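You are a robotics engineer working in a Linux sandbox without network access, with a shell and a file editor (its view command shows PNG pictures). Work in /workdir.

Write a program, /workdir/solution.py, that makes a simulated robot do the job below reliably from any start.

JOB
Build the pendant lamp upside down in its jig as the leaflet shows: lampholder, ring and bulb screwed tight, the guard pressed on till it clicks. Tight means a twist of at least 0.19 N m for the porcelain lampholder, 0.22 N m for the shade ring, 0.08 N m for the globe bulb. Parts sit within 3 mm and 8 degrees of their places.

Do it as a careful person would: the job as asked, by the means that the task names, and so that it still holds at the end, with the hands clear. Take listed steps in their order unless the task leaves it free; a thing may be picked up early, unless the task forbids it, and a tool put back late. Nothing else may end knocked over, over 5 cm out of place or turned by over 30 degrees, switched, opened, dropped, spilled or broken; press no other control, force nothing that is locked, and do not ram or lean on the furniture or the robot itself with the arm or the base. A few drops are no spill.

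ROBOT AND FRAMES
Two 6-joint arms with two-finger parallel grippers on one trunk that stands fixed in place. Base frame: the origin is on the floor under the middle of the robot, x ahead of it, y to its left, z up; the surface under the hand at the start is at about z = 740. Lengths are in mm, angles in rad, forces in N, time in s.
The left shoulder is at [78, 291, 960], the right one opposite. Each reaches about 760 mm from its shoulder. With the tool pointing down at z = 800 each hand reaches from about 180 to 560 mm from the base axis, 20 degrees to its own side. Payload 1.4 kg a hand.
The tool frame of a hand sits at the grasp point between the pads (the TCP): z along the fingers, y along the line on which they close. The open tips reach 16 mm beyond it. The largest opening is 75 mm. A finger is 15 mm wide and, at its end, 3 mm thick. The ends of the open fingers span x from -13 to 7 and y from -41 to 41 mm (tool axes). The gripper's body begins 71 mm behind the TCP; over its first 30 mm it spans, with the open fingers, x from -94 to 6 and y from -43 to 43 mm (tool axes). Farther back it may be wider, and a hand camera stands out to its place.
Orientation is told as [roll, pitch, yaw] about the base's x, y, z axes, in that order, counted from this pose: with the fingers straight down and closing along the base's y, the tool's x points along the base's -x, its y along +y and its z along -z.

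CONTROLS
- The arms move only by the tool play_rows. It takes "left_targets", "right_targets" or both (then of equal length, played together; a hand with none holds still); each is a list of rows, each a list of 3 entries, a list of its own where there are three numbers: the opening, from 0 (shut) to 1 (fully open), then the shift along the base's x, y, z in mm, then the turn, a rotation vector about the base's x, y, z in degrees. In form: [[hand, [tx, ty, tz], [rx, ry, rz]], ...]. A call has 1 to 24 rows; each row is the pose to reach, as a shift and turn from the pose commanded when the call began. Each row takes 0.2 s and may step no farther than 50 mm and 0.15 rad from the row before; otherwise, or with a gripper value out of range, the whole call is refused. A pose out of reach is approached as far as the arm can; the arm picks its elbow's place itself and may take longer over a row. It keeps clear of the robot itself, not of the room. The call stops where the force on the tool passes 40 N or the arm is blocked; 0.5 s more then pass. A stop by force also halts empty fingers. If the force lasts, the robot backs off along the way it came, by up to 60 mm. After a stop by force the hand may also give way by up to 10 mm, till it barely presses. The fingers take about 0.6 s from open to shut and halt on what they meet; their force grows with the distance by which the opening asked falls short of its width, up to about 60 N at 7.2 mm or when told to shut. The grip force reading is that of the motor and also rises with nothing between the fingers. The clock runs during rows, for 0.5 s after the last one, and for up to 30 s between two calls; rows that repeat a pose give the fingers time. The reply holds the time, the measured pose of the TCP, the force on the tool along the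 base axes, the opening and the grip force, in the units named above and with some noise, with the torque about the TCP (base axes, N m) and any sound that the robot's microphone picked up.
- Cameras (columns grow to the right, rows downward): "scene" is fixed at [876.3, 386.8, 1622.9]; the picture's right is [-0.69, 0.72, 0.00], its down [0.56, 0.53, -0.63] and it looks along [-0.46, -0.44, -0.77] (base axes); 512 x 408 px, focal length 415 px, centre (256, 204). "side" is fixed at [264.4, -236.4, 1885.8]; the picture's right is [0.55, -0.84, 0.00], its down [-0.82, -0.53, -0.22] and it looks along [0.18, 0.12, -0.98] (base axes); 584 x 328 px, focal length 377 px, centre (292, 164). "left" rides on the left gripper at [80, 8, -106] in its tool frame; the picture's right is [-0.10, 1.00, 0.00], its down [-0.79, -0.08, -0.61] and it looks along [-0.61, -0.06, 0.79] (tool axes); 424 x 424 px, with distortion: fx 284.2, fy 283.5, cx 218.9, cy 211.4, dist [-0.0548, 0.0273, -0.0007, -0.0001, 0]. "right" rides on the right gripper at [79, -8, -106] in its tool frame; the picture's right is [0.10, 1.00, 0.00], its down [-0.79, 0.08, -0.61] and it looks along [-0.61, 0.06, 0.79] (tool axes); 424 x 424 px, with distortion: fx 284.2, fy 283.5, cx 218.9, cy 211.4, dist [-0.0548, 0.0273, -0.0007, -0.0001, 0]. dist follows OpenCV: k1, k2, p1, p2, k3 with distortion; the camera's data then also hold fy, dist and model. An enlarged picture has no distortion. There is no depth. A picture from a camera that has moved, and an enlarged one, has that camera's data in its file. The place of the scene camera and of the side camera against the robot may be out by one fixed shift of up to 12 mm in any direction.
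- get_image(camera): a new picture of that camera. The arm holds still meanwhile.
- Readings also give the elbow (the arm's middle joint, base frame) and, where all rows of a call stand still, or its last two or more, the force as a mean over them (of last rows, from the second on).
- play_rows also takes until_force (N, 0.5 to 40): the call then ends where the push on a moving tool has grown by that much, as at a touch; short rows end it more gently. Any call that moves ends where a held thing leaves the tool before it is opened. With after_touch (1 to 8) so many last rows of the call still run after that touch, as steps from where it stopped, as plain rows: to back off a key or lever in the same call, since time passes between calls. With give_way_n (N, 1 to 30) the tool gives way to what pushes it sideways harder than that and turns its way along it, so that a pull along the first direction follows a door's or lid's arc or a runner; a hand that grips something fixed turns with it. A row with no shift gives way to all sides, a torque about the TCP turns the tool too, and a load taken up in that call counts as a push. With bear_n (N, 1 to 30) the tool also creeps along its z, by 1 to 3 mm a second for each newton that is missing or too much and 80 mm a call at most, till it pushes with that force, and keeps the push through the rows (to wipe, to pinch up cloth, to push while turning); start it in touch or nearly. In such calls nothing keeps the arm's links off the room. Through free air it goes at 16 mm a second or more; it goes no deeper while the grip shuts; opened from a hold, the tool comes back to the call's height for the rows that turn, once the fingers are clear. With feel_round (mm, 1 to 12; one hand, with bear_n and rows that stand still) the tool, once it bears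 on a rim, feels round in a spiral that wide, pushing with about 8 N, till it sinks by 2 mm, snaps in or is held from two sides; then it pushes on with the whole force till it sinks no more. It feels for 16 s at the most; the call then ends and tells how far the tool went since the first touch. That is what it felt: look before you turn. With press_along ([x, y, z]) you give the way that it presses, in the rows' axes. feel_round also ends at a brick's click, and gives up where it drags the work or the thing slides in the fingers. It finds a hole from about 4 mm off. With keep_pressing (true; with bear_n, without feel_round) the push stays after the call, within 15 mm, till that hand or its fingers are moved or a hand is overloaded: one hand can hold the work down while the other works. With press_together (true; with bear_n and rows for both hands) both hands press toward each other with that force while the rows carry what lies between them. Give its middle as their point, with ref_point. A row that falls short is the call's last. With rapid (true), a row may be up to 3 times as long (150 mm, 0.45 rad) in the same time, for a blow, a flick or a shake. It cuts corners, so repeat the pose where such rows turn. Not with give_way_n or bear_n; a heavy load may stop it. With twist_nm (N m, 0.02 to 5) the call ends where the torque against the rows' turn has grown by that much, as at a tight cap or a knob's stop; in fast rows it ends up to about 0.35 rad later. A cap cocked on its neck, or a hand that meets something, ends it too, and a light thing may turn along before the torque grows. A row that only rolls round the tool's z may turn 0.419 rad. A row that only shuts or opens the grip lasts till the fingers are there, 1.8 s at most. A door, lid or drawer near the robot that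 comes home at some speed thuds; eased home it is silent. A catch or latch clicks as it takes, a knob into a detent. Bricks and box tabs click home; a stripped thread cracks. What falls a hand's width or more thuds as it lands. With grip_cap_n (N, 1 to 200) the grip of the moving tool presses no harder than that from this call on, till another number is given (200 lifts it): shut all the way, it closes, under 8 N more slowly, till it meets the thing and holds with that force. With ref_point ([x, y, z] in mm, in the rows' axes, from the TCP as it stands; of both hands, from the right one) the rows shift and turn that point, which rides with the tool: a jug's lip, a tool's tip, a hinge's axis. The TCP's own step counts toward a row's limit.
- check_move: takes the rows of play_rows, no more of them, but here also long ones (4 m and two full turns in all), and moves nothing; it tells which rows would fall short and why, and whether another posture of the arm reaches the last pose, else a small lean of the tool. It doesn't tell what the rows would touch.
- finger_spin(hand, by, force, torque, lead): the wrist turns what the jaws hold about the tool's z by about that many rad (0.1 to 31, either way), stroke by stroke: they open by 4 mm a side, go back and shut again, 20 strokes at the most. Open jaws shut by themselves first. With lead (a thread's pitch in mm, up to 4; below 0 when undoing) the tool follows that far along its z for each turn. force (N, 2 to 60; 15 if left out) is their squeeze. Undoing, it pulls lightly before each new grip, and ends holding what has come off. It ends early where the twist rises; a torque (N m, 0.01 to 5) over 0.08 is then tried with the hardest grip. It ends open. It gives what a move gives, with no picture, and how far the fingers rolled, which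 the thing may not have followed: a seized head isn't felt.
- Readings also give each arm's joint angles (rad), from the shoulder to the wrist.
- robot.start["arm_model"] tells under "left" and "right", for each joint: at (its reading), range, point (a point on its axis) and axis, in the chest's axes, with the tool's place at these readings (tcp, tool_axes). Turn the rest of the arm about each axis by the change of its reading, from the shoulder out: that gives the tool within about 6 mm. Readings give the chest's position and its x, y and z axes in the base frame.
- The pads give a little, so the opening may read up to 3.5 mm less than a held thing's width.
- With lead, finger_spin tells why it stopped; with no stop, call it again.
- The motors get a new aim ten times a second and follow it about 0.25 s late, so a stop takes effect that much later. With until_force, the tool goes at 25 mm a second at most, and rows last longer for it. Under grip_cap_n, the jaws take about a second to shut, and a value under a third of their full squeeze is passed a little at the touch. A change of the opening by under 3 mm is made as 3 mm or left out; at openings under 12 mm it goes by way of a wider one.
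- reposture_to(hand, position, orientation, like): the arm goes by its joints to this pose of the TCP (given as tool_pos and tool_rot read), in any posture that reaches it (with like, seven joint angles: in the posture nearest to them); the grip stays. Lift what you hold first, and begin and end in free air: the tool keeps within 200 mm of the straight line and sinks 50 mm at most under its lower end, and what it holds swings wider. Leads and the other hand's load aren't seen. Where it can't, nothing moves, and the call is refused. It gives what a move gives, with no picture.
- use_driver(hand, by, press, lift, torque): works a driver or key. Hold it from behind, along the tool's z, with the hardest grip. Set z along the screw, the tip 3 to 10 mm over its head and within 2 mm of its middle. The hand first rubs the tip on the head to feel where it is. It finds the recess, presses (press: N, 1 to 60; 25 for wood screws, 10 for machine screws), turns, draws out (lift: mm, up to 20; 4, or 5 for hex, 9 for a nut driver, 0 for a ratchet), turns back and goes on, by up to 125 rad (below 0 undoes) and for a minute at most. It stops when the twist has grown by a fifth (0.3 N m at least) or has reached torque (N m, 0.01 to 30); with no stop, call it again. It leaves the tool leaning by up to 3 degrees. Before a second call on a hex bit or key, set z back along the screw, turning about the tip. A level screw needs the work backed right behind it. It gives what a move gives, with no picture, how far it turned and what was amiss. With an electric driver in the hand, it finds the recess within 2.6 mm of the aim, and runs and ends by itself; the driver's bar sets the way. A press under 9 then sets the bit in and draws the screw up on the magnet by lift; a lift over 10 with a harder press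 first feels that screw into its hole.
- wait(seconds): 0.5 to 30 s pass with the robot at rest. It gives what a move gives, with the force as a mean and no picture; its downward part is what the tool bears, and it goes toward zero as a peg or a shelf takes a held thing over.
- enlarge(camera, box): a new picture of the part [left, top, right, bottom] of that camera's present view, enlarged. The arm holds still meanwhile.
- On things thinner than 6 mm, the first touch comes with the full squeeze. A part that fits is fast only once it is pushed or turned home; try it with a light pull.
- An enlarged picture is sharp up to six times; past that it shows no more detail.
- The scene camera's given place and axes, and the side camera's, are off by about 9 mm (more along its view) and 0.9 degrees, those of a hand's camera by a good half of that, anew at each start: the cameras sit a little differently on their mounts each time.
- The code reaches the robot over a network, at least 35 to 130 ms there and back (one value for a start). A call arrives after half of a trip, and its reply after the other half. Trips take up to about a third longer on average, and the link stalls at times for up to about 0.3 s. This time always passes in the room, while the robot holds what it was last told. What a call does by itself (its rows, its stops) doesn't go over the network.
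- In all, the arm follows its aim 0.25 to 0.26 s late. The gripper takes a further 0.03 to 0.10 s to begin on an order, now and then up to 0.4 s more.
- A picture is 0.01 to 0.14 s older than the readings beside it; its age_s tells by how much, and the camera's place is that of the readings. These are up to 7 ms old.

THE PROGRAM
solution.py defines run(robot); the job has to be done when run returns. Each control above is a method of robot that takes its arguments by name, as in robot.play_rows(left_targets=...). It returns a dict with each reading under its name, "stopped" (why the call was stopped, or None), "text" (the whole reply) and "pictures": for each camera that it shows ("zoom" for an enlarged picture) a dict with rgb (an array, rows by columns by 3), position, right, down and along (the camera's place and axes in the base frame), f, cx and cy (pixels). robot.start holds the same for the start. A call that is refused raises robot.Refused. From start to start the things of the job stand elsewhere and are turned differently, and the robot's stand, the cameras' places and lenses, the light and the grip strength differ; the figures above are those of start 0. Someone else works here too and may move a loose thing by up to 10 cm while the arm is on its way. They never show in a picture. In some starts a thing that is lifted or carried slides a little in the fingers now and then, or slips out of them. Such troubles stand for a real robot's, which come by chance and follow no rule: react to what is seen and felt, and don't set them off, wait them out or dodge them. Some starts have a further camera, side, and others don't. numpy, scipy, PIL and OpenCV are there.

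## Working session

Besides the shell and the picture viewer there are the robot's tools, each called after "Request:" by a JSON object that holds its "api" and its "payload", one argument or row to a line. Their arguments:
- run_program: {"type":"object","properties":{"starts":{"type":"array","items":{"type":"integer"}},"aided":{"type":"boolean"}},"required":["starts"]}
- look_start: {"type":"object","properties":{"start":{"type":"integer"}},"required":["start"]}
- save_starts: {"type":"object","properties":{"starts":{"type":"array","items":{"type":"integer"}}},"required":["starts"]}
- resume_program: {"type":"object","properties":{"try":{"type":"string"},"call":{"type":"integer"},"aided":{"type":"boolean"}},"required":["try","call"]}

Start 0 reads:
t: 0.0
left_tool_pos: [298.8, 148.8, 1028.4]
left_tool_rot: [-0.004, 0.002, -0.004]
left_contact_force: [0.2, -0.8, 0.9]
left_moment: [0.01, 0.0, 0.01]
left_width: 75.0
left_finger_force: 0.0
left_joint angles: [0.489, 0.202, 0.0, 1.408, 1.531, 1.567, 0.487]
left_elbow: [124.9, 266.0, 1219.0]
right_tool_pos: [267.3, -455.6, 970.0]
right_tool_rot: [-0.011, 0.002, -0.002]
right_contact_force: [-0.3, -0.3, -0.7]
right_moment: [-0.04, -0.01, 0.02]
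right_width: 75.0
right_finger_force: 0.1
right_joint angles: [-0.55, 0.087, 0.0, 1.773, 1.278, 1.581, -0.548]
right_elbow: [97.0, -322.1, 1222.9]
chest position: [0.0, -0.0, 960.0]
chest axes: [[1.0, -0.0002, 0.0], [0.0002, 1.0, 0.0], [0.0, 0.0, 1.0]]
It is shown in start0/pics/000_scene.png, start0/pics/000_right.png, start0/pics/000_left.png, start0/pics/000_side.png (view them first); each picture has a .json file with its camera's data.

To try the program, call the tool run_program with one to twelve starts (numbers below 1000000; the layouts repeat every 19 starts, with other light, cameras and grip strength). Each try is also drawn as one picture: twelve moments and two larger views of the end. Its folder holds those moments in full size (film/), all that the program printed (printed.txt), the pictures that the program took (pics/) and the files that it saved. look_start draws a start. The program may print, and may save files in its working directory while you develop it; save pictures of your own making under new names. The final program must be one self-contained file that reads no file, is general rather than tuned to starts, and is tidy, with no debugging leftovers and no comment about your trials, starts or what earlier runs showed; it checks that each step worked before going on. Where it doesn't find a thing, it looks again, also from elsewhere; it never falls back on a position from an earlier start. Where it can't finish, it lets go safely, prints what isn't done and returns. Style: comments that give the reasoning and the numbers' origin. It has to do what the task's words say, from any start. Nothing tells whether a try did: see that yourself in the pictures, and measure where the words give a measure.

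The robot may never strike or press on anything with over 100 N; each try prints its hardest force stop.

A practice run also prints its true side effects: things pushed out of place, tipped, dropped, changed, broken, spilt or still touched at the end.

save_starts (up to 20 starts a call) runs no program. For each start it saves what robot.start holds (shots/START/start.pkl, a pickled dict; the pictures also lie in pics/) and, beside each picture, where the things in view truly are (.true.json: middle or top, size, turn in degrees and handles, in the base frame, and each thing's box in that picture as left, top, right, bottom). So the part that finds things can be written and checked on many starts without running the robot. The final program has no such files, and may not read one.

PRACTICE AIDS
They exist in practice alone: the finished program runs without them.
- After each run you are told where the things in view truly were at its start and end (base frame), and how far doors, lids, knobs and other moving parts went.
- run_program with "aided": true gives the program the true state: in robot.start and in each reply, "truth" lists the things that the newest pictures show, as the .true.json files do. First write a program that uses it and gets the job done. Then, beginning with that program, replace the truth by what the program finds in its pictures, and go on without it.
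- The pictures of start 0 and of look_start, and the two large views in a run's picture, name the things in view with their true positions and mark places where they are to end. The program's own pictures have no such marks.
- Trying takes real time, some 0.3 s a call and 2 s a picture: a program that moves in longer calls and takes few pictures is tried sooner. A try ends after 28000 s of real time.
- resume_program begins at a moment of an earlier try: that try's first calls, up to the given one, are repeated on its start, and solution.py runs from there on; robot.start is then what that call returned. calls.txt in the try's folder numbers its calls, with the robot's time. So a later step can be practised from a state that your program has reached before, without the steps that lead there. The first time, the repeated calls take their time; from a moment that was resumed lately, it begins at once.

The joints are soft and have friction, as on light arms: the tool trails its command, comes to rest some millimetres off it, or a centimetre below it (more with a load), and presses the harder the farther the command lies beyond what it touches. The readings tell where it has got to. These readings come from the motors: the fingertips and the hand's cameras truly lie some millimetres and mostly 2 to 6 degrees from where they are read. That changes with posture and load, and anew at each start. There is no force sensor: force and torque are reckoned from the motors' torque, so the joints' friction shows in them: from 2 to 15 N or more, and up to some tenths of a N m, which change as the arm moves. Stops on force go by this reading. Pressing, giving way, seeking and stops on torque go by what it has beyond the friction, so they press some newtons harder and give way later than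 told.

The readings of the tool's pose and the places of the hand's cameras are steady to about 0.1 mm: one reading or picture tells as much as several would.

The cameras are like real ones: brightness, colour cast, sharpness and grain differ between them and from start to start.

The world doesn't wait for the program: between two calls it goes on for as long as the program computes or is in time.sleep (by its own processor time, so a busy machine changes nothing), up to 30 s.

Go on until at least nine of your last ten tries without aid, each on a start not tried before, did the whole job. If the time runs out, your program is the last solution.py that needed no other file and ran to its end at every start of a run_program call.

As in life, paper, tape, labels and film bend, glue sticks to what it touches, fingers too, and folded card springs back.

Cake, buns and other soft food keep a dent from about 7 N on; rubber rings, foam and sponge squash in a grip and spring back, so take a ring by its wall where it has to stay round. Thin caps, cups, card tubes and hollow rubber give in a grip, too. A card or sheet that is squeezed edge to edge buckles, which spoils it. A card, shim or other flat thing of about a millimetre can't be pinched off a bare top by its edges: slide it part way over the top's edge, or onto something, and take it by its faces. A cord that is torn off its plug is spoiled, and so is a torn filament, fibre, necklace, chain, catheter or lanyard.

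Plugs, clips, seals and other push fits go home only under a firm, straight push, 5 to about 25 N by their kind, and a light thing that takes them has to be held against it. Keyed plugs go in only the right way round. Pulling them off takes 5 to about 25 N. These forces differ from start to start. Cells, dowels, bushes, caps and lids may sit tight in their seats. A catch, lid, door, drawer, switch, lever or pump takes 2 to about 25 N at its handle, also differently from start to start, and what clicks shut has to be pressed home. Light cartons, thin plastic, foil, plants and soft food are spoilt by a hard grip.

```bash
cd /workdir; ls -laR . | head -60; cat start0/pics/*.json
```

```text
.:
total 16
drwxr-xr-x  4 agent agent 4096 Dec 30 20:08 .
drwxr-xr-x 22 root  root  4096 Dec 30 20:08 ..
drwxr-xr-x  2 agent agent 4096 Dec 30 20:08 pics
drwxr-xr-x  3 agent agent 4096 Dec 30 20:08 start0

./pics:
total 8
drwxr-xr-x 2 agent agent 4096 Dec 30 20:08 .
drwxr-xr-x 4 agent agent 4096 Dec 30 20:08 ..

./start0:
total 12
drwxr-xr-x 3 agent agent 4096 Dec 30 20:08 .
drwxr-xr-x 4 agent agent 4096 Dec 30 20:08 ..
drwxr-xr-x 2 agent agent 4096 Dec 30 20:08 pics

./start0/pics:
total 1244
drwxr-xr-x 2 agent agent   4096 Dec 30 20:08 .
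drwxr-xr-x 3 agent agent   4096 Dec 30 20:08 ..
-rw-r--r-- 1 agent agent    277 Jan  1  1970 000_left.json
-rw-r--r-- 1 agent agent 264561 Jan  1  1970 000_left.png
-rw-r--r-- 1 agent agent    277 Jan  1  1970 000_right.json
-rw-r--r-- 1 agent agent 252551 Jan  1  1970 000_right.png
-rw-r--r-- 1 agent agent    195 Jan  1  1970 000_scene.json
-rw-r--r-- 1 agent agent 408449 Jan  1  1970 000_scene.png
-rw-r--r-- 1 agent agent    195 Jan  1  1970 000_side.json
-rw-r--r-- 1 agent agent 317431 Jan  1  1970 000_side.png
{"position": [219.4, 157.1, 1134.8], "right": [0.1022, 0.9948, -0.0049], "down": [0.7881, -0.078, 0.6106], "along": [0.6071, -0.0662, -0.7919], "f": 284.2, "cx": 218.9, "cy": 211.4, "fy": 283.5, "dist": [-0.0548, 0.0273, -0.0007, -0.0001, 0], "model": "radial", "age_s": 0.034}{"position": [188.9, -462.5, 1077.5], "right": [-0.0937, 0.9956, -0.0103], "down": [0.7891, 0.0806, 0.609], "along": [0.6071, 0.0488, -0.7932], "f": 284.2, "cx": 218.9, "cy": 211.4, "fy": 283.5, "dist": [-0.0548, 0.0273, -0.0007, -0.0001, 0], "model": "radial", "age_s": 0.054}{"position": [876.3, 386.8, 1622.9], "right": [-0.6907, 0.7231, 0.0], "down": [0.5593, 0.5342, -0.6339], "along": [-0.4584, -0.4378, -0.7734], "f": 414.6, "cx": 256.0, "cy": 204.0, "age_s": 0.04}{"position": [264.4, -236.4, 1885.8], "right": [0.5472, -0.837, 0.0], "down": [-0.8167, -0.5339, -0.219], "along": [0.1833, 0.1198, -0.9757], "f": 377.4, "cx": 292.0, "cy": 164.0, "age_s": 0.029}
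```

View /workdir/start0/pics/000_scene.png

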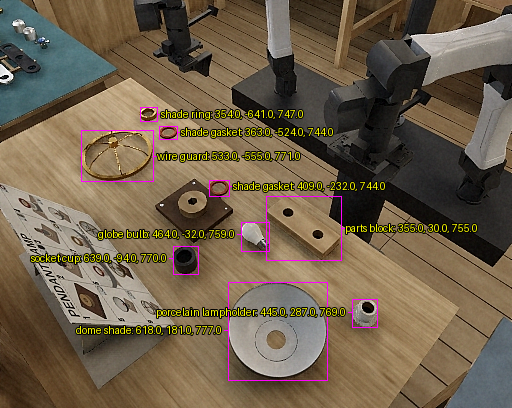

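View /workdir/start0/pics/000_right.png

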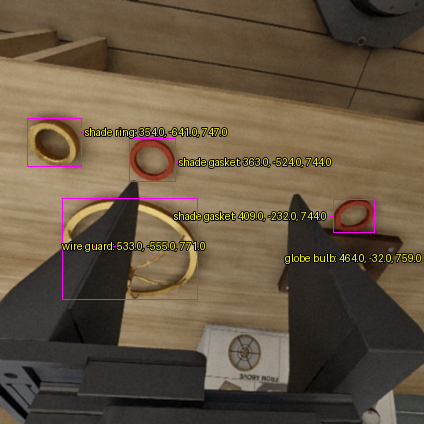

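View /workdir/start0/pics/000_left.png

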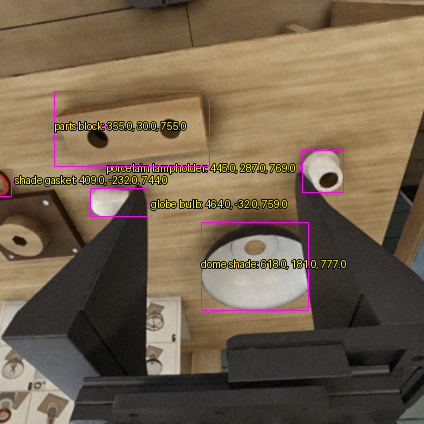

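View /workdir/start0/pics/000_side.png

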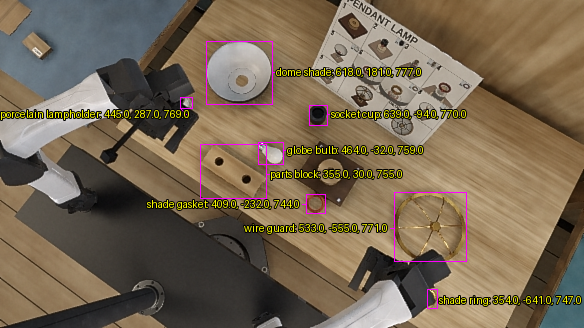

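Request:
{"api": "save_starts", "payload": {
  "starts": [0,1,2,3,4,5,6,7,8,9,10,11,12,13,14,15,16,17,18]
}}

```text
shots/0: start.pkl, pics/000_scene.true.json, pics/000_right.true.json, pics/000_left.true.json, pics/000_side.true.json
shots/1: start.pkl, pics/000_scene.true.json, pics/000_right.true.json, pics/000_left.true.json, pics/000_side.true.json
shots/2: start.pkl, pics/000_scene.true.json, pics/000_right.true.json, pics/000_left.true.json, pics/000_side.true.json
shots/3: start.pkl, pics/000_scene.true.json, pics/000_right.true.json, pics/000_left.true.json, pics/000_side.true.json
shots/4: start.pkl, pics/000_scene.true.json, pics/000_right.true.json, pics/000_left.true.json, pics/000_side.true.json
shots/5: start.pkl, pics/000_scene.true.json, pics/000_right.true.json, pics/000_left.true.json, pics/000_side.true.json
shots/6: start.pkl, pics/000_scene.true.json, pics/000_right.true.json, pics/000_left.true.json, pics/000_side.true.json
shots/7: start.pkl, pics/000_scene.true.json, pics/000_right.true.json, pics/000_left.true.json, pics/000_side.true.json
shots/8: start.pkl, pics/000_scene.true.json, pics/000_right.true.json, pics/000_left.true.json, pics/000_side.true.json
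shots/9: start.pkl, pics/000_scene.true.json, pics/000_right.true.json, pics/000_left.true.json, pics/000_side.true.json
shots/10: start.pkl, pics/000_scene.true.json, pics/000_right.true.json, pics/000_left.true.json, pics/000_side.true.json
shots/11: start.pkl, pics/000_scene.true.json, pics/000_right.true.json, pics/000_left.true.json, pics/000_side.true.json
shots/12: start.pkl, pics/000_scene.true.json, pics/000_right.true.json, pics/000_left.true.json, pics/000_side.true.json
shots/13: start.pkl, pics/000_scene.true.json, pics/000_right.true.json, pics/000_left.true.json, pics/000_side.true.json
shots/14: start.pkl, pics/000_scene.true.json, pics/000_right.true.json, pics/000_left.true.json, pics/000_side.true.json
shots/15: start.pkl, pics/000_scene.true.json, pics/000_right.true.json, pics/000_left.true.json, pics/000_side.true.json
shots/16: start.pkl, pics/000_scene.true.json, pics/000_right.true.json, pics/000_left.true.json, pics/000_side.true.json
shots/17: start.pkl, pics/000_scene.true.json, pics/000_right.true.json, pics/000_left.true.json, pics/000_side.true.json
shots/18: start.pkl, pics/000_scene.true.json, pics/000_right.true.json, pics/000_left.true.json, pics/000_side.true.json
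```

```bash
cd /workdir; nproc; free -g; python3 -V; python3 -c "import cv2,scipy,numpy;print(cv2.__version__,scipy.__version__,numpy.__version__)"; pip list 2>/dev/null | head -50; which gcc g++
```

```text
2
               total        used        free      shared  buff/cache   available
Mem:               3           0           3           0           0           3
Swap:              0           0           0
Python 3.13.15
4.12.0 1.16.1 2.3.5which: no gcc in (/usr/local/sbin:/usr/local/bin:/usr/sbin:/usr/bin:/sbin:/bin)
which: no g++ in (/usr/local/sbin:/usr/local/bin:/usr/sbin:/usr/bin:/sbin:/bin)
```

```bash
cd /workdir; ls shots/0 shots/0/pics; cat shots/0/pics/000_scene.true.json; echo; cat shots/0/pics/000_left.true.json; python3 -c "
import pickle
s=pickle.load(open('shots/0/start.pkl','rb'))
for k,v in s.items():
    if k=='pictures':
        for c,p in v.items(): print(c,{kk:(vv if kk!='rgb' else vv.shape) for kk,vv in p.items()})
    else: print(k,repr(v))
"
```

```text
shots/0:
pics
start.pkl

shots/0/pics:
000_left.json
000_left.png
000_left.true.json
000_right.json
000_right.png
000_right.true.json
000_scene.json
000_scene.png
000_scene.true.json
000_side.json
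000_side.png
000_side.true.json
{"time_s": 0.0, "things": [{"name": "socket cup", "centre": [639.0, -94.0, 770.0], "size": [54.0, 54.0, 60.0], "yaw": 78.0, "tilt": 0, "foot_top_z": [740.0, 800.0], "box": [173, 246, 198, 274]}, {"name": "shade gasket", "centre": [409.0, -232.0, 744.0], "size": [56.0, 56.0, 8.0], "yaw": 119.0, "tilt": 0, "foot_top_z": [740.0, 748.0], "box": [209, 180, 229, 196]}, {"name": "dome shade", "centre": [618.0, 181.0, 777.0], "size": [200.0, 200.0, 75.0], "yaw": 174.0, "tilt": 0, "foot_top_z": [740.0, 815.0], "box": [228, 282, 327, 380]}, {"name": "shade gasket", "centre": [363.0, -524.0, 744.0], "size": [56.0, 56.0, 8.0], "yaw": -69.0, "tilt": 0, "foot_top_z": [740.0, 748.0], "box": [159, 126, 177, 139]}, {"name": "porcelain lampholder", "centre": [445.0, 287.0, 769.0], "size": [54.0, 54.0, 58.0], "yaw": 33.0, "tilt": 0, "foot_top_z": [740.0, 798.0], "box": [352, 299, 377, 327]}, {"name": "shade ring", "centre": [354.0, -641.0, 747.0], "size": [56.0, 56.0, 15.0], "yaw": -98.0, "tilt": 0, "foot_top_z": [740.0, 755.0], "box": [140, 107, 157, 121]}, {"name": "globe bulb", "centre": [464.0, -32.0, 759.0], "size": [47.0, 47.0, 86.0], "yaw": 37.0, "tilt": 80, "foot_top_z": [724.0, 794.0], "box": [241, 222, 269, 251]}, {"name": "wire guard", "centre": [533.0, -555.0, 771.0], "size": [211.0, 211.0, 63.0], "yaw": -175.0, "tilt": 0, "foot_top_z": [740.0, 803.0], "box": [81, 130, 153, 181]}, {"name": "parts block", "centre": [355.0, 30.0, 755.0], "size": [190.0, 72.0, 30.0], "yaw": -90.0, "tilt": 0, "foot_top_z": [740.0, 770.0], "box": [266, 196, 341, 260]}]}
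{"time_s": 0.0, "things": [{"name": "socket cup", "centre": [639.0, -94.0, 770.0], "size": [54.0, 54.0, 60.0], "yaw": 78.0, "tilt": 0, "foot_top_z": [740.0, 800.0]}, {"name": "shade gasket", "centre": [409.0, -232.0, 744.0], "size": [56.0, 56.0, 8.0], "yaw": 119.0, "tilt": 0, "foot_top_z": [740.0, 748.0], "box": [-1, 169, 11, 196]}, {"name": "dome shade", "centre": [618.0, 181.0, 777.0], "size": [200.0, 200.0, 75.0], "yaw": 174.0, "tilt": 0, "foot_top_z": [740.0, 815.0], "box": [201, 222, 308, 310]}, {"name": "shade gasket", "centre": [363.0, -524.0, 744.0], "size": [56.0, 56.0, 8.0], "yaw": -69.0, "tilt": 0, "foot_top_z": [740.0, 748.0]}, {"name": "porcelain lampholder", "centre": [445.0, 287.0, 769.0], "size": [54.0, 54.0, 58.0], "yaw": 33.0, "tilt": 0, "foot_top_z": [740.0, 798.0], "box": [302, 150, 343, 192]}, {"name": "shade ring", "centre": [354.0, -641.0, 747.0], "size": [56.0, 56.0, 15.0], "yaw": -98.0, "tilt": 0, "foot_top_z": [740.0, 755.0]}, {"name": "globe bulb", "centre": [464.0, -32.0, 759.0], "size": [47.0, 47.0, 86.0], "yaw": 37.0, "tilt": 80, "foot_top_z": [724.0, 794.0], "box": [90, 188, 147, 216]}, {"name": "wire guard", "centre": [533.0, -555.0, 771.0], "size": [211.0, 211.0, 63.0], "yaw": -175.0, "tilt": 0, "foot_top_z": [740.0, 803.0]}, {"name": "parts block", "centre": [355.0, 30.0, 755.0], "size": [190.0, 72.0, 30.0], "yaw": -90.0, "tilt": 0, "foot_top_z": [740.0, 770.0], "box": [54, 91, 209, 166]}]}stopped None
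text 't: 0.0\nleft_tool_pos: [298.8, 148.8, 1028.4]\nleft_tool_rot: [-0.004, 0.002, -0.004]\nleft_contact_force: [0.2, -0.8, 0.9]\nleft_moment: [0.01, 0.0, 0.01]\nleft_width: 75.0\nleft_finger_force: 0.0\nleft_joint angles: [0.489, 0.202, 0.0, 1.408, 1.531, 1.567, 0.487]\nleft_elbow: [124.9, 266.0, 1219.0]\nright_tool_pos: [267.3, -455.6, 970.0]\nright_tool_rot: [-0.011, 0.002, -0.002]\nright_contact_force: [-0.3, -0.3, -0.7]\nright_moment: [-0.04, -0.01, 0.02]\nright_width: 75.0\nright_finger_force: 0.1\nright_joint angles: [-0.55, 0.087, 0.0, 1.773, 1.278, 1.581, -0.548]\nright_elbow: [97.0, -322.1, 1222.9]\nchest position: [0.0, -0.0, 960.0]\nchest axes: [[1.0, -0.0002, 0.0], [0.0002, 1.0, 0.0], [0.0, 0.0, 1.0]]'
t 0.0
left_tool_pos [298.8, 148.8, 1028.4]
left_tool_rot [-0.004, 0.002, -0.004]
left_contact_force [0.2, -0.8, 0.9]
left_moment [0.01, 0.0, 0.01]
left_width 75.0
left_finger_force 0.0
left_joint angles [0.489, 0.202, 0.0, 1.408, 1.531, 1.567, 0.487]
left_elbow [124.9, 266.0, 1219.0]
right_tool_pos [267.3, -455.6, 970.0]
right_tool_rot [-0.011, 0.002, -0.002]
right_contact_force [-0.3, -0.3, -0.7]
right_moment [-0.04, -0.01, 0.02]
right_width 75.0
right_finger_force 0.1
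right_joint angles [-0.55, 0.087, 0.0, 1.773, 1.278, 1.581, -0.548]
right_elbow [97.0, -322.1, 1222.9]
chest position [0.0, -0.0, 960.0]
chest axes [[1.0, -0.0002, 0.0], [0.0002, 1.0, 0.0], [0.0, 0.0, 1.0]]
scene {'position': array([ 876.3,  386.8, 1622.9]), 'right': array([-0.6907,  0.7231,  0.    ]), 'down': array([ 0.5593,  0.5342, -0.6339]), 'along': array([-0.4584, -0.4378, -0.7734]), 'f': 414.6, 'cx': 256.0, 'cy': 204.0, 'age_s': 0.04, 'rgb': (408, 512, 3)}
right {'position': array([ 188.9, -462.5, 1077.5]), 'right': array([-0.0937,  0.9956, -0.0103]), 'down': array([0.7891, 0.0806, 0.609 ]), 'along': array([ 0.6071,  0.0488, -0.7932]), 'f': 284.2, 'cx': 218.9, 'cy': 211.4, 'fy': 283.5, 'dist': array([-0.0548,  0.0273, -0.0007, -0.0001,  0.    ]), 'model': 'radial', 'age_s': 0.054, 'rgb': (424, 424, 3)}
left {'position': array([ 219.4,  157.1, 1134.8]), 'right': array([ 0.1022,  0.9948, -0.0049]), 'down': array([ 0.7881, -0.078 ,  0.6106]), 'along': array([ 0.6071, -0.0662, -0.7919]), 'f': 284.2, 'cx': 218.9, 'cy': 211.4, 'fy': 283.5, 'dist': array([-0.0548,  0.0273, -0.0007, -0.0001,  0.    ]), 'model': 'radial', 'age_s': 0.034, 'rgb': (424, 424, 3)}
side {'position': array([ 264.4, -236.4, 1885.8]), 'right': array([ 0.5472, -0.837 ,  0.    ]), 'down': array([-0.8167, -0.5339, -0.219 ]), 'along': array([ 0.1833,  0.1198, -0.9757]), 'f': 377.4, 'cx': 292.0, 'cy': 164.0, 'age_s': 0.029, 'rgb': (328, 584, 3)}
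arm_model {'left': {'at': [0.48904, 0.20298, 0.0, 1.40813, 1.53013, 1.56661, 0.4866], 'range': [[-2.58309, 3.01942], [-1.53589, 2.05949], [0.0, 0.0], [0.03491, 3.05433], [-1.53589, 1.53589], [0.03491, 3.10669], [-2.05949, 2.05949]], 'point': [[60.0, 300.0, -40.9], [77.6, 290.6, 0.0], [77.6, 290.6, 0.0], [124.6, 265.6, 258.6], [342.9, 149.4, 308.6], [377.8, 130.9, 234.7], [342.9, 149.3, 199.3]], 'axis': [[0.0, 0.0, -1.0], [0.4698, 0.8828, 0.0], [0.0, 0.0, 0.0], [0.4698, 0.8828, 0.0], [0.4698, 0.8828, 0.0], [0.8828, -0.4698, 0.0004], [0.0016, 0.0039, 1.0]], 'slides': [False, False, False, False, False, False, False], 'tcp': [298.7, 148.9, 68.4], 'tool_axes': [[-1.0, 0.0025, 0.0016], [0.0025, 1.0, -0.0039], [-0.0016, -0.0039, -1.0]]}, 'right': {'at': [-0.54891, 0.08744, 0.0, 1.77395, 1.27688, 1.58057, -0.54716], 'range': [[-2.58309, 3.01942], [-1.53589, 2.05949], [0.0, 0.0], [0.03491, 3.05433], [-1.53589, 1.53589], [0.03491, 3.10669], [-2.05949, 2.05949]], 'point': [[60.0, -300.0, -40.9], [77.1, -310.4, 0.0], [77.1, -310.4, 0.0], [96.7, -322.4, 263.0], [311.6, -453.9, 250.3], [345.5, -474.7, 176.4], [311.8, -454.4, 141.0]], 'axis': [[0.0, 0.0, 1.0], [0.5218, 0.8531, 0.0], [0.0, 0.0, 0.0], [0.5218, 0.8531, 0.0], [0.5218, 0.8531, 0.0], [-0.8531, 0.5218, -0.0034], [-0.0022, -0.0102, -0.9999]], 'slides': [False, False, False, False, False, False, False], 'tcp': [267.5, -455.7, 10.1], 'tool_axes': [[-1.0, 0.0018, 0.0022], [0.0017, 0.9999, -0.0102], [-0.0022, -0.0102, -0.9999]]}}
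```

```bash
cd /workdir; python3 -c "
import pickle,cv2,numpy as np
for name,rng in (('a',range(0,6)),('b',range(6,12)),('c',range(12,19))):
    ims=[]
    for i in rng:
        s=pickle.load(open(f'shots/{i}/start.pkl','rb'))
        print(i,{c:p['rgb'].shape for c,p in s['pictures'].items()}, s['pictures']['scene']['position'], s['pictures'].get('side',{}).get('position'))
        im=cv2.resize(s['pictures']['scene']['rgb'][...,::-1],(512,408))
        cv2.putText(im,str(i),(5,20),0,0.7,(0,255,255),2)
        ims.append(im)
    while len(ims)%3: ims.append(ims[0]*0)
    cv2.imwrite(f'/tmp/m_{name}.png',np.vstack([np.hstack(ims[j:j+3]) for j in range(0,len(ims),3)]))
"
```

```text
0 {'scene': (408, 512, 3), 'right': (424, 424, 3), 'left': (424, 424, 3), 'side': (328, 584, 3)} [ 876.3  386.8 1622.9] [ 264.4 -236.4 1885.8]
1 {'scene': (408, 512, 3), 'right': (424, 424, 3), 'left': (424, 424, 3), 'side': (328, 584, 3)} [ 461.   527.4 1449.7] [ 203.7 -989.3 1451.1]
2 {'scene': (408, 512, 3), 'right': (424, 424, 3), 'left': (424, 424, 3), 'side': (328, 584, 3)} [ 901.   602.4 1764.8] [ 519.2  772.5 2275.5]
3 {'scene': (408, 512, 3), 'right': (424, 424, 3), 'left': (424, 424, 3), 'side': (328, 584, 3)} [ 402.9  573.  1486.2] [ 974.4  397.2 1487.5]
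4 {'scene': (408, 512, 3), 'right': (424, 424, 3), 'left': (424, 424, 3), 'side': (328, 584, 3)} [ -96.4  499.4 1966.2] [ 879.2 -720.6 1699.9]
5 {'scene': (408, 512, 3), 'right': (424, 424, 3), 'left': (424, 424, 3), 'side': (328, 584, 3)} [ 779.7  885.4 1580.9] [1021.6 1635.3 2015.6]
6 {'scene': (408, 512, 3), 'right': (424, 424, 3), 'left': (424, 424, 3), 'side': (328, 584, 3)} [ 615.7 -966.5 1561.9] [ -343.  -1362.8  1986.9]
7 {'scene': (408, 512, 3), 'right': (424, 424, 3), 'left': (424, 424, 3), 'side': (328, 584, 3)} [ 595.3  429.5 1479.7] [-541.6 -822.6 1660.7]
8 {'scene': (408, 512, 3), 'right': (424, 424, 3), 'left': (424, 424, 3), 'side': (328, 584, 3)} [ -203.9 -1133.7  1705.5] [  581.  -1060.7  1503.1]
9 {'scene': (408, 512, 3), 'right': (424, 424, 3), 'left': (424, 424, 3), 'side': (328, 584, 3)} [ 128.4 -932.1 1426.2] [ 965.   234.3 1626.8]
10 {'scene': (408, 512, 3), 'right': (424, 424, 3), 'left': (424, 424, 3), 'side': (328, 584, 3)} [ 612.  -738.  1689.2] [ 210.7  305.4 1688.5]
11 {'scene': (408, 512, 3), 'right': (424, 424, 3), 'left': (424, 424, 3), 'side': (328, 584, 3)} [  276.6 -1168.   1778.8] [ 858.3  315.7 1534.3]
12 {'scene': (408, 512, 3), 'right': (424, 424, 3), 'left': (424, 424, 3), 'side': (328, 584, 3)} [  37.   454.3 1969.5] [ 240.4 -815.9 1691.4]
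13 {'scene': (408, 512, 3), 'right': (424, 424, 3), 'left': (424, 424, 3), 'side': (328, 584, 3)} [ 398.8 -939.3 1623. ] [ 652.3  529.9 1880.9]
14 {'scene': (408, 512, 3), 'right': (424, 424, 3), 'left': (424, 424, 3), 'side': (328, 584, 3)} [ 707.3  369.4 1545.7] [ 415.9  989.  2034.3]
15 {'scene': (408, 512, 3), 'right': (424, 424, 3), 'left': (424, 424, 3), 'side': (328, 584, 3)} [ 329.6 -803.6 1678.7] [  59.2  431.6 1974.7]
16 {'scene': (408, 512, 3), 'right': (424, 424, 3), 'left': (424, 424, 3), 'side': (328, 584, 3)} [ 674.7  602.9 2025.4] [-571.2 -237.6 1835.6]
17 {'scene': (408, 512, 3), 'right': (424, 424, 3), 'left': (424, 424, 3), 'side': (328, 584, 3)} [-520.6 -757.9 2063.8] [ -45.7 1395.1 1997.2]
18 {'scene': (408, 512, 3), 'right': (424, 424, 3), 'left': (424, 424, 3), 'side': (328, 584, 3)} [ -42.6  462.7 1930.7] [ 269.7 -884.6 1697.3]
```

View /tmp/m_a.png

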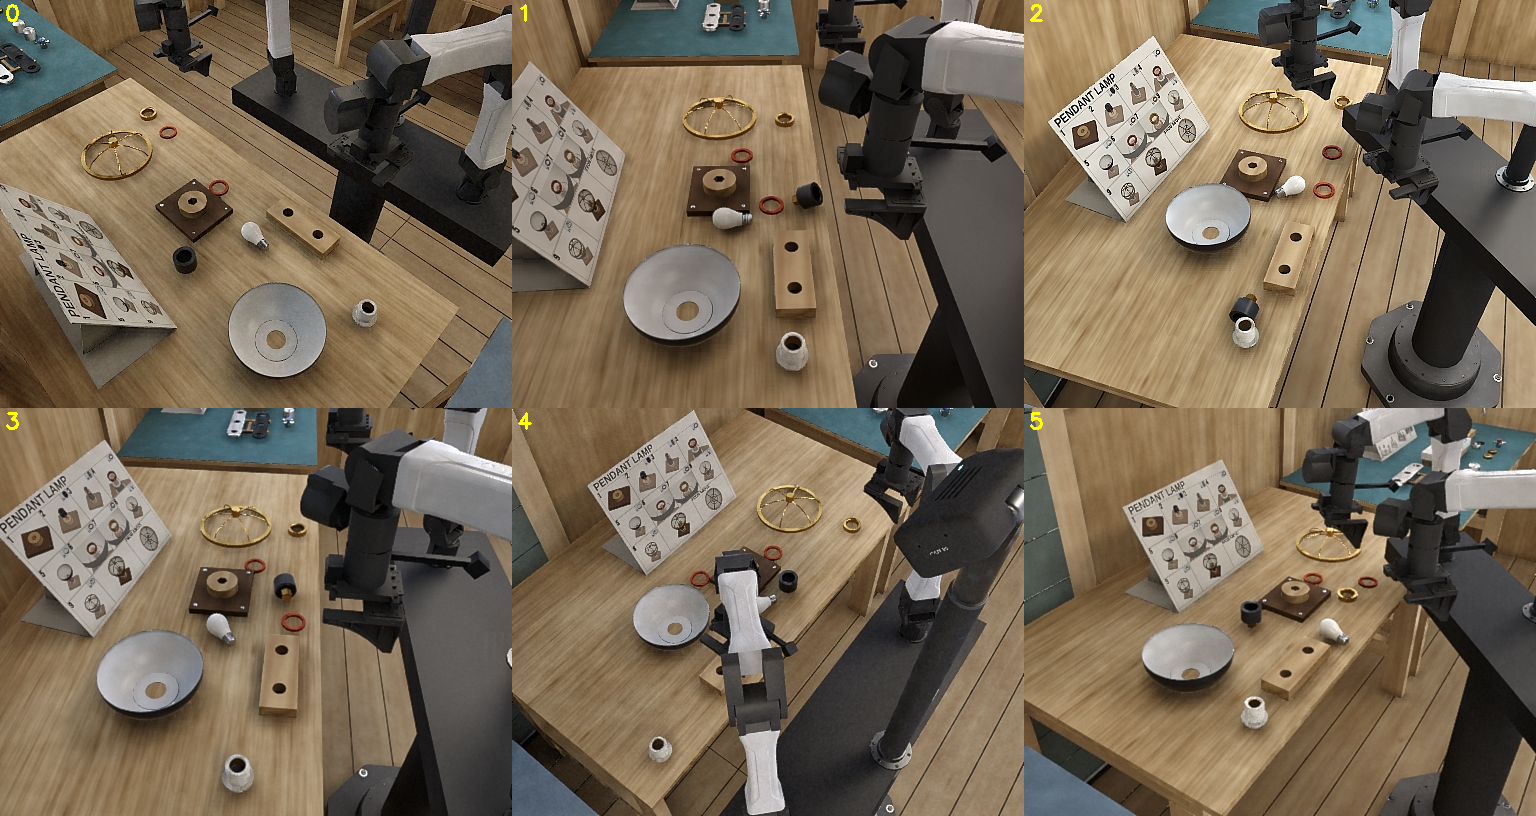

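View /tmp/m_b.png

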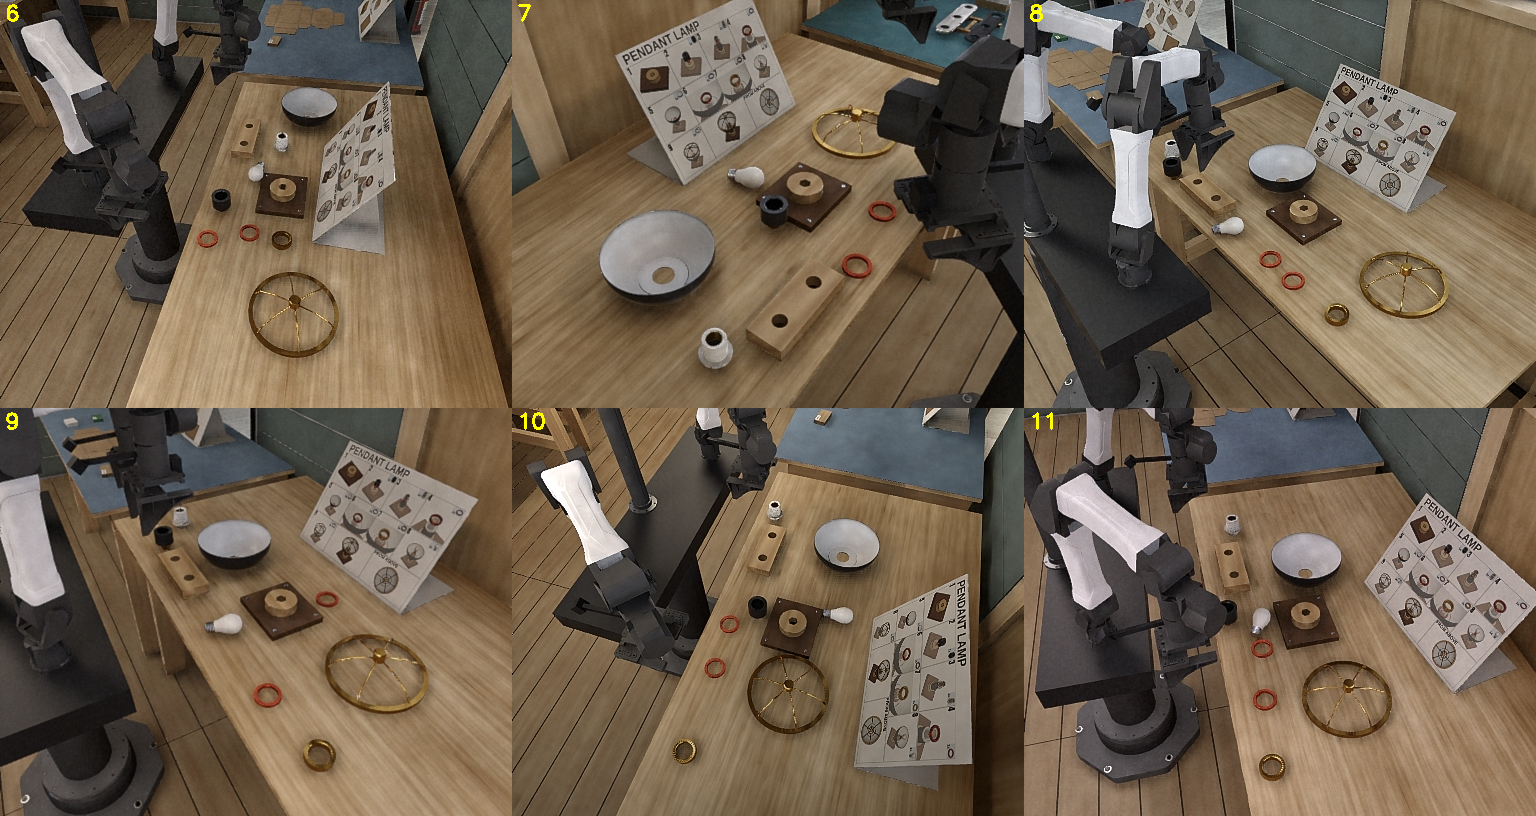

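View /tmp/m_c.png

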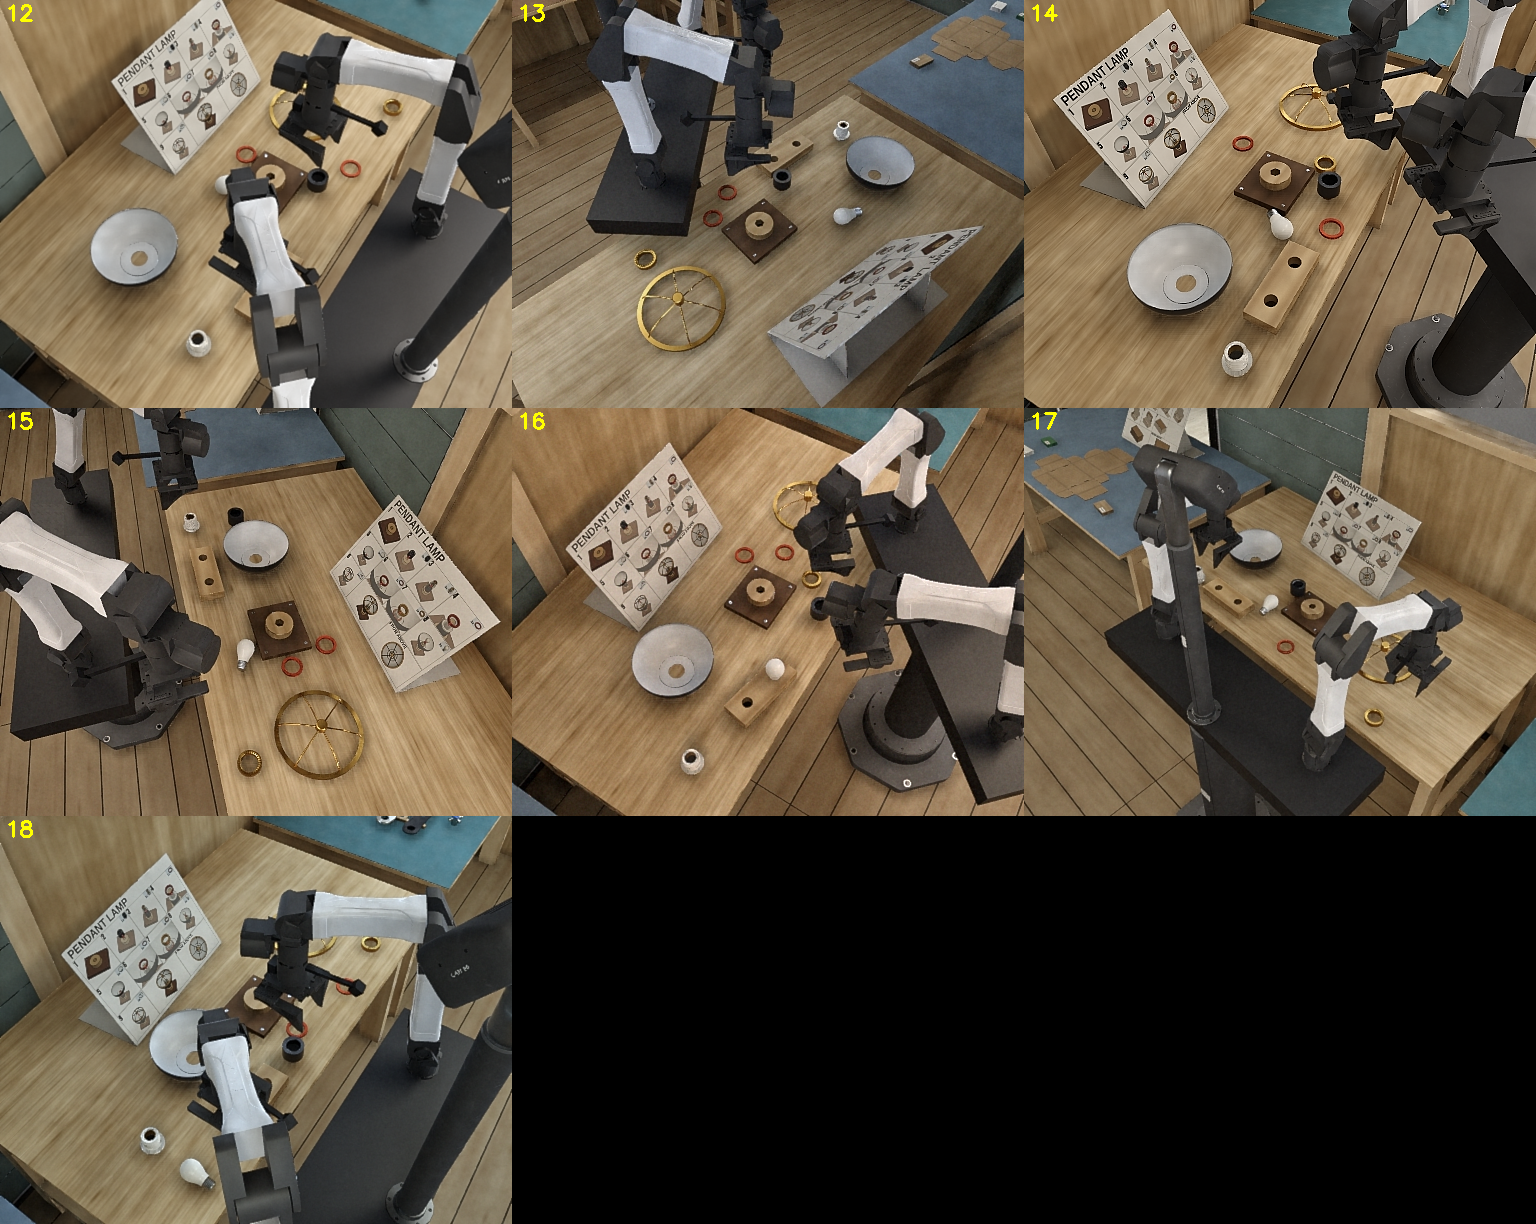

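```bash
cd /workdir; python3 -c "
import json,glob
for i in range(19):
    T={}
    for f in sorted(glob.glob(f'shots/{i}/pics/*.true.json')):
        for t in json.load(open(f))['things']:
            T[(t['name'],tuple(t['centre']))]=t
    print('---',i)
    for k in sorted(T):
        t=T[k]; print('  ',t['name'],t['centre'],t['size'],t['yaw'],t['tilt'],t['foot_top_z'])
" | tr -d '[]' | sed 's/\.0//g'
```

```text
--- 0
   dome shade 618, 181, 777 200, 200, 75 174 0 740, 815
   globe bulb 464, -32, 759 47, 47, 86 37 80 724, 794
   parts block 355, 30, 755 190, 72, 30 -90 0 740, 770
   porcelain lampholder 445, 287, 769 54, 54, 58 33 0 740, 798
   shade gasket 363, -524, 744 56, 56, 8 -69 0 740, 748
   shade gasket 409, -232, 744 56, 56, 8 119 0 740, 748
   shade ring 354, -641, 747 56, 56, 15 -98 0 740, 755
   socket cup 639, -94, 770 54, 54, 60 78 0 740, 800
   wire guard 533, -555, 771 211, 211, 63 -175 0 740, 803
--- 1
   dome shade 602, 58, 777 200, 200, 75 12 0 740, 815
   globe bulb 526, -162, 759 47, 47, 86 136 80 724, 794
   parts block 405, -20, 755 190, 72, 30 -90 0 740, 770
   porcelain lampholder 417, 157, 769 54, 54, 58 41 0 740, 798
   shade gasket 441, -219, 744 56, 56, 8 62 0 740, 748
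   shade gasket 512, -408, 744 56, 56, 8 -77 0 740, 748
   shade ring 394, -568, 747 56, 56, 15 -100 0 740, 755
   socket cup 365, -221, 766 54, 54, 60 130 57 720, 811
   wire guard 580, -587, 771 211, 211, 63 -170 0 740, 803
--- 2
   dome shade 632, -273, 777 200, 200, 75 164 0 740, 815
   globe bulb 395, -309, 759 47, 47, 86 50 80 724, 794
   parts block 500, -110, 755 190, 72, 30 -133 0 740, 770
   porcelain lampholder 681, 33, 769 54, 54, 58 -160 0 740, 798
   shade gasket 213, -396, 744 56, 56, 8 -102 0 740, 748
   shade gasket 311, -275, 744 56, 56, 8 -132 0 740, 748
   shade ring 60, -581, 747 56, 56, 15 -145 0 740, 755
   socket cup 653, -22, 767 54, 54, 60 -48 90 730, 804
   wire guard 272, -645, 771 211, 211, 63 -127 0 740, 803
--- 3
   dome shade 652, 38, 777 200, 200, 75 -85 0 740, 815
   globe bulb 541, -125, 759 47, 47, 86 83 80 724, 794
   parts block 405, -20, 755 190, 72, 30 -90 0 740, 770
   porcelain lampholder 465, 210, 769 54, 54, 58 -125 0 740, 798
   shade gasket 382, -182, 744 56, 56, 8 -74 0 740, 748
   shade gasket 490, -384, 744 56, 56, 8 46 0 740, 748
   shade ring 383, -561, 747 56, 56, 15 -110 0 740, 755
   socket cup 406, -269, 767 54, 54, 60 9 90 737, 797
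   wire guard 564, -568, 771 211, 211, 63 -1 0 740, 803
--- 4
   dome shade 600, -7, 777 200, 200, 75 7 0 740, 815
   globe bulb 452, -209, 759 47, 47, 86 -161 80 724, 794
   parts block 405, -20, 755 190, 72, 30 -90 0 740, 770
   porcelain lampholder 388, 274, 769 54, 54, 58 16 0 740, 798
   shade gasket 547, -388, 744 56, 56, 8 55 0 740, 748
   shade gasket 660, -181, 744 56, 56, 8 22 0 740, 748
   shade ring 415, -627, 747 56, 56, 15 -102 0 740, 755
   socket cup 430, -299, 770 54, 54, 60 46 0 740, 800
   wire guard 617, -574, 771 211, 211, 63 -73 0 740, 803
--- 5
   dome shade 759, -89, 777 200, 200, 75 21 0 740, 815
   globe bulb 399, -155, 759 47, 47, 86 74 80 724, 794
   parts block 520, -53, 755 190, 72, 30 -135 0 740, 770
   porcelain lampholder 645, 88, 769 54, 54, 58 18 0 740, 798
   shade gasket 223, -389, 744 56, 56, 8 -168 0 740, 748
   shade gasket 373, -439, 744 56, 56, 8 101 0 740, 748
   shade ring 305, -331, 747 56, 56, 15 -55 0 740, 755
   socket cup 590, -250, 770 54, 54, 60 7 0 740, 800
   wire guard 268, -628, 771 211, 211, 63 -126 0 740, 803
--- 6
   dome shade 606, 247, 777 200, 200, 75 -175 0 740, 815
   globe bulb 471, -88, 760 47, 47, 86 53 79 726, 793
   parts block 405, 80, 755 190, 72, 30 -90 0 740, 770
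   porcelain lampholder 531, 53, 769 54, 54, 58 131 0 740, 798
   shade gasket 377, -365, 744 56, 56, 8 -93 0 740, 748
   shade gasket 487, -326, 744 56, 56, 8 122 0 740, 748
   shade ring 578, -340, 747 56, 56, 15 -108 0 740, 755
   socket cup 392, -250, 770 54, 54, 60 -166 0 740, 800
   wire guard 629, -542, 771 211, 211, 63 162 0 740, 803
--- 7
   dome shade 713, -199, 777 200, 200, 75 22 0 740, 815
   globe bulb 537, -441, 759 47, 47, 86 -82 80 724, 794
   parts block 484, -88, 755 190, 72, 30 -135 0 740, 770
   porcelain lampholder 627, -17, 769 54, 54, 58 -26 0 740, 798
   shade gasket 266, -307, 744 56, 56, 8 6 0 740, 748
   shade gasket 356, -171, 744 56, 56, 8 31 0 740, 748
   shade ring 61, -494, 747 56, 56, 15 -97 0 740, 755
   socket cup 494, -301, 770 54, 54, 60 46 0 740, 800
   wire guard 250, -594, 771 211, 211, 63 -155 0 740, 803
--- 8
   dome shade 624, -96, 777 200, 200, 75 -106 0 740, 815
   globe bulb 367, -184, 759 47, 47, 86 98 80 724, 794
   parts block 405, -20, 755 190, 72, 30 -90 0 740, 770
   porcelain lampholder 432, 228, 769 54, 54, 58 -165 0 740, 798
   shade gasket 389, -434, 744 56, 56, 8 -63 0 740, 748
   shade gasket 391, -341, 744 56, 56, 8 -140 0 740, 748
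   shade ring 399, -579, 747 56, 56, 15 -92 0 740, 755
   socket cup 378, 128, 770 54, 54, 60 -60 0 740, 800
   wire guard 592, -605, 771 211, 211, 63 -23 0 740, 803
--- 9
   dome shade 564, -16, 777 200, 200, 75 -4 0 740, 815
   globe bulb 409, -265, 759 47, 47, 86 104 80 724, 794
   parts block 405, -20, 755 190, 72, 30 -90 0 740, 770
   porcelain lampholder 501, 237, 769 54, 54, 58 -49 0 740, 798
   shade gasket 404, -478, 744 56, 56, 8 -120 0 740, 748
   shade gasket 686, -288, 744 56, 56, 8 -94 0 740, 748
   shade ring 417, -637, 747 56, 56, 15 -109 0 740, 755
   socket cup 412, 139, 770 54, 54, 60 -174 0 740, 800
   wire guard 633, -531, 771 211, 211, 63 88 0 740, 803
--- 10
   dome shade 594, 83, 777 200, 200, 75 -19 0 740, 815
   globe bulb 624, -147, 759 47, 47, 86 136 80 724, 794
   parts block 355, 30, 755 190, 72, 30 -90 0 740, 770
   porcelain lampholder 329, 190, 769 54, 54, 58 6 0 740, 798
   shade gasket 335, -264, 744 56, 56, 8 -72 0 740, 748
   shade gasket 347, -403, 744 56, 56, 8 -127 0 740, 748
   shade ring 359, -625, 747 56, 56, 15 -92 0 740, 755
   socket cup 402, -207, 770 54, 54, 60 44 0 740, 800
   wire guard 552, -409, 771 211, 211, 63 -122 0 740, 803
--- 11
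   dome shade 612, -83, 777 200, 200, 75 -91 0 740, 815
   globe bulb 438, -259, 759 47, 47, 86 165 80 719, 799
   parts block 405, -20, 755 190, 72, 30 -90 0 740, 770
   porcelain lampholder 439, 158, 769 54, 54, 58 -115 0 740, 798
   shade gasket 403, -487, 744 56, 56, 8 -76 0 740, 748
   shade gasket 430, -334, 744 56, 56, 8 -151 0 740, 748
   shade ring 382, -659, 747 56, 56, 15 -67 0 740, 755
   socket cup 360, -223, 770 54, 54, 60 -165 0 740, 800
   wire guard 592, -525, 771 211, 211, 63 -75 0 740, 803
--- 12
   dome shade 611, 88, 777 200, 200, 75 -7 0 740, 815
   globe bulb 549, -211, 759 47, 47, 86 -149 80 724, 794
   parts block 305, -20, 755 190, 72, 30 -90 0 740, 770
   porcelain lampholder 359, 186, 769 54, 54, 58 113 0 740, 798
   shade gasket 306, -433, 744 56, 56, 8 -114 0 740, 748
   shade gasket 568, -319, 744 56, 56, 8 119 0 740, 748
   shade ring 306, -693, 747 56, 56, 15 -107 0 740, 755
   socket cup 352, -325, 770 54, 54, 60 -137 0 740, 800
   wire guard 509, -541, 771 211, 211, 63 146 0 740, 803
--- 13
   dome shade 695, -153, 777 200, 200, 75 -65 0 740, 815
   globe bulb 594, -320, 759 47, 47, 86 -24 80 724, 794
   lamp leaflet 603, -599, 873 420, 193, 265 -141 0 740, 1005
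   parts block 414, -88, 755 190, 72, 30 -135 0 740, 770
   porcelain lampholder 602, 13, 769 54, 54, 58 -85 0 740, 798
   shade gasket 211, -339, 744 56, 56, 8 114 0 740, 748
   shade gasket 243, -243, 744 56, 56, 8 136 0 740, 748
   shade ring 53, -479, 747 56, 56, 15 -118 0 740, 755
   socket cup 405, -219, 770 54, 54, 60 153 0 740, 800
   wire guard 170, -601, 771 211, 211, 63 -128 0 740, 803
--- 14
   dome shade 742, -155, 777 200, 200, 75 -58 0 740, 815
   globe bulb 520, -239, 759 47, 47, 86 0 81 719, 798
   parts block 555, -88, 755 190, 72, 30 -135 0 740, 770
   porcelain lampholder 679, 39, 769 54, 54, 58 -98 0 740, 798
   shade gasket 407, -203, 744 56, 56, 8 90 0 740, 748
   shade gasket 530, -540, 744 56, 56, 8 134 0 740, 748
   shade ring 350, -398, 747 56, 56, 15 84 0 740, 755
   socket cup 380, -299, 770 54, 54, 60 -19 0 740, 800
   wire guard 291, -636, 771 211, 211, 63 -144 0 740, 803
--- 15
   dome shade 570, 8, 777 200, 200, 75 -83 0 740, 815
   globe bulb 446, -330, 759 47, 47, 86 -165 80 724, 794
   parts block 405, -20, 755 190, 72, 30 -90 0 740, 770
   porcelain lampholder 397, 194, 769 54, 54, 58 -11 0 740, 798
   shade gasket 561, -388, 744 56, 56, 8 86 0 740, 748
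   shade gasket 671, -348, 744 56, 56, 8 -24 0 740, 748
   shade ring 390, -596, 747 56, 56, 15 -75 0 740, 755
   socket cup 545, 171, 770 54, 54, 60 117 0 740, 800
   wire guard 566, -570, 771 211, 211, 63 -83 0 740, 803
--- 16
   dome shade 749, -63, 777 200, 200, 75 -130 0 740, 815
   globe bulb 510, 18, 787 47, 47, 86 -146 0 744, 830
   parts block 552, 46, 755 190, 72, 30 -146 0 740, 770
   porcelain lampholder 748, 185, 769 54, 54, 58 -155 0 740, 798
   shade gasket 383, -371, 744 56, 56, 8 63 0 740, 748
   shade gasket 500, -388, 744 56, 56, 8 -35 0 740, 748
   shade ring 334, -257, 747 56, 56, 15 47 0 740, 755
   socket cup 347, -137, 770 54, 54, 60 54 0 740, 800
   wire guard 271, -528, 771 211, 211, 63 -53 0 740, 803
--- 17
   dome shade 573, 478, 777 200, 200, 75 111 0 740, 815
   globe bulb 423, 253, 759 47, 47, 86 142 80 724, 794
   parts block 355, 380, 755 190, 72, 30 -90 0 740, 770
   porcelain lampholder 345, 535, 769 54, 54, 58 -108 0 740, 798
   shade gasket 342, 87, 744 56, 56, 8 -5 0 740, 748
   shade gasket 354, -129, 744 56, 56, 8 -105 0 740, 748
   shade ring 327, -282, 747 56, 56, 15 -88 0 740, 755
   socket cup 542, 228, 770 54, 54, 60 -38 0 740, 800
   wire guard 530, -156, 771 211, 211, 63 170 0 740, 803
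--- 18
   dome shade 554, -96, 777 200, 200, 75 -15 0 740, 815
   globe bulb 354, 146, 759 47, 47, 86 130 80 724, 794
   parts block 355, -70, 755 190, 72, 30 -90 0 740, 770
   porcelain lampholder 485, 141, 769 54, 54, 58 39 0 740, 798
   shade gasket 346, -510, 744 56, 56, 8 -99 0 740, 748
   shade gasket 385, -312, 744 56, 56, 8 -1 0 740, 748
   shade ring 364, -689, 747 56, 56, 15 -58 0 740, 755
   socket cup 348, -230, 770 54, 54, 60 57 0 740, 800
   wire guard 559, -627, 771 211, 211, 63 -16 0 740, 803
```

```bash
cd /workdir; cat > solution.py <<'EOF'
import numpy as np, cv2, time
def run(robot):
    s=robot.start
    print(s.keys())
    print(s.get('truth'))
    def z(name,cam,box):
        r=robot.enlarge(camera=cam,box=box)
        p=r['pictures']['zoom']
        print(name,box,p['rgb'].shape,{k:v for k,v in p.items() if k!='rgb'}, r.get('t'))
        print(r['text'])
    z('leaf','scene',[100,0,290,190])
    z('leaf','scene',[110,30,210,130])
    z('leaf','scene',[180,0,280,100])
    z('leaf','scene',[140,90,240,190])
    z('leaf','scene',[195,55,295,155])
    z('jig','scene',[240,150,345,240])
    z('holder','scene',[170,315,240,385])
    z('guard','scene',[295,90,390,175])
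    z('bulb','scene',[200,150,270,210])
    z('dome','scene',[80,190,220,320])
EOF
```

```text
(no output)
```

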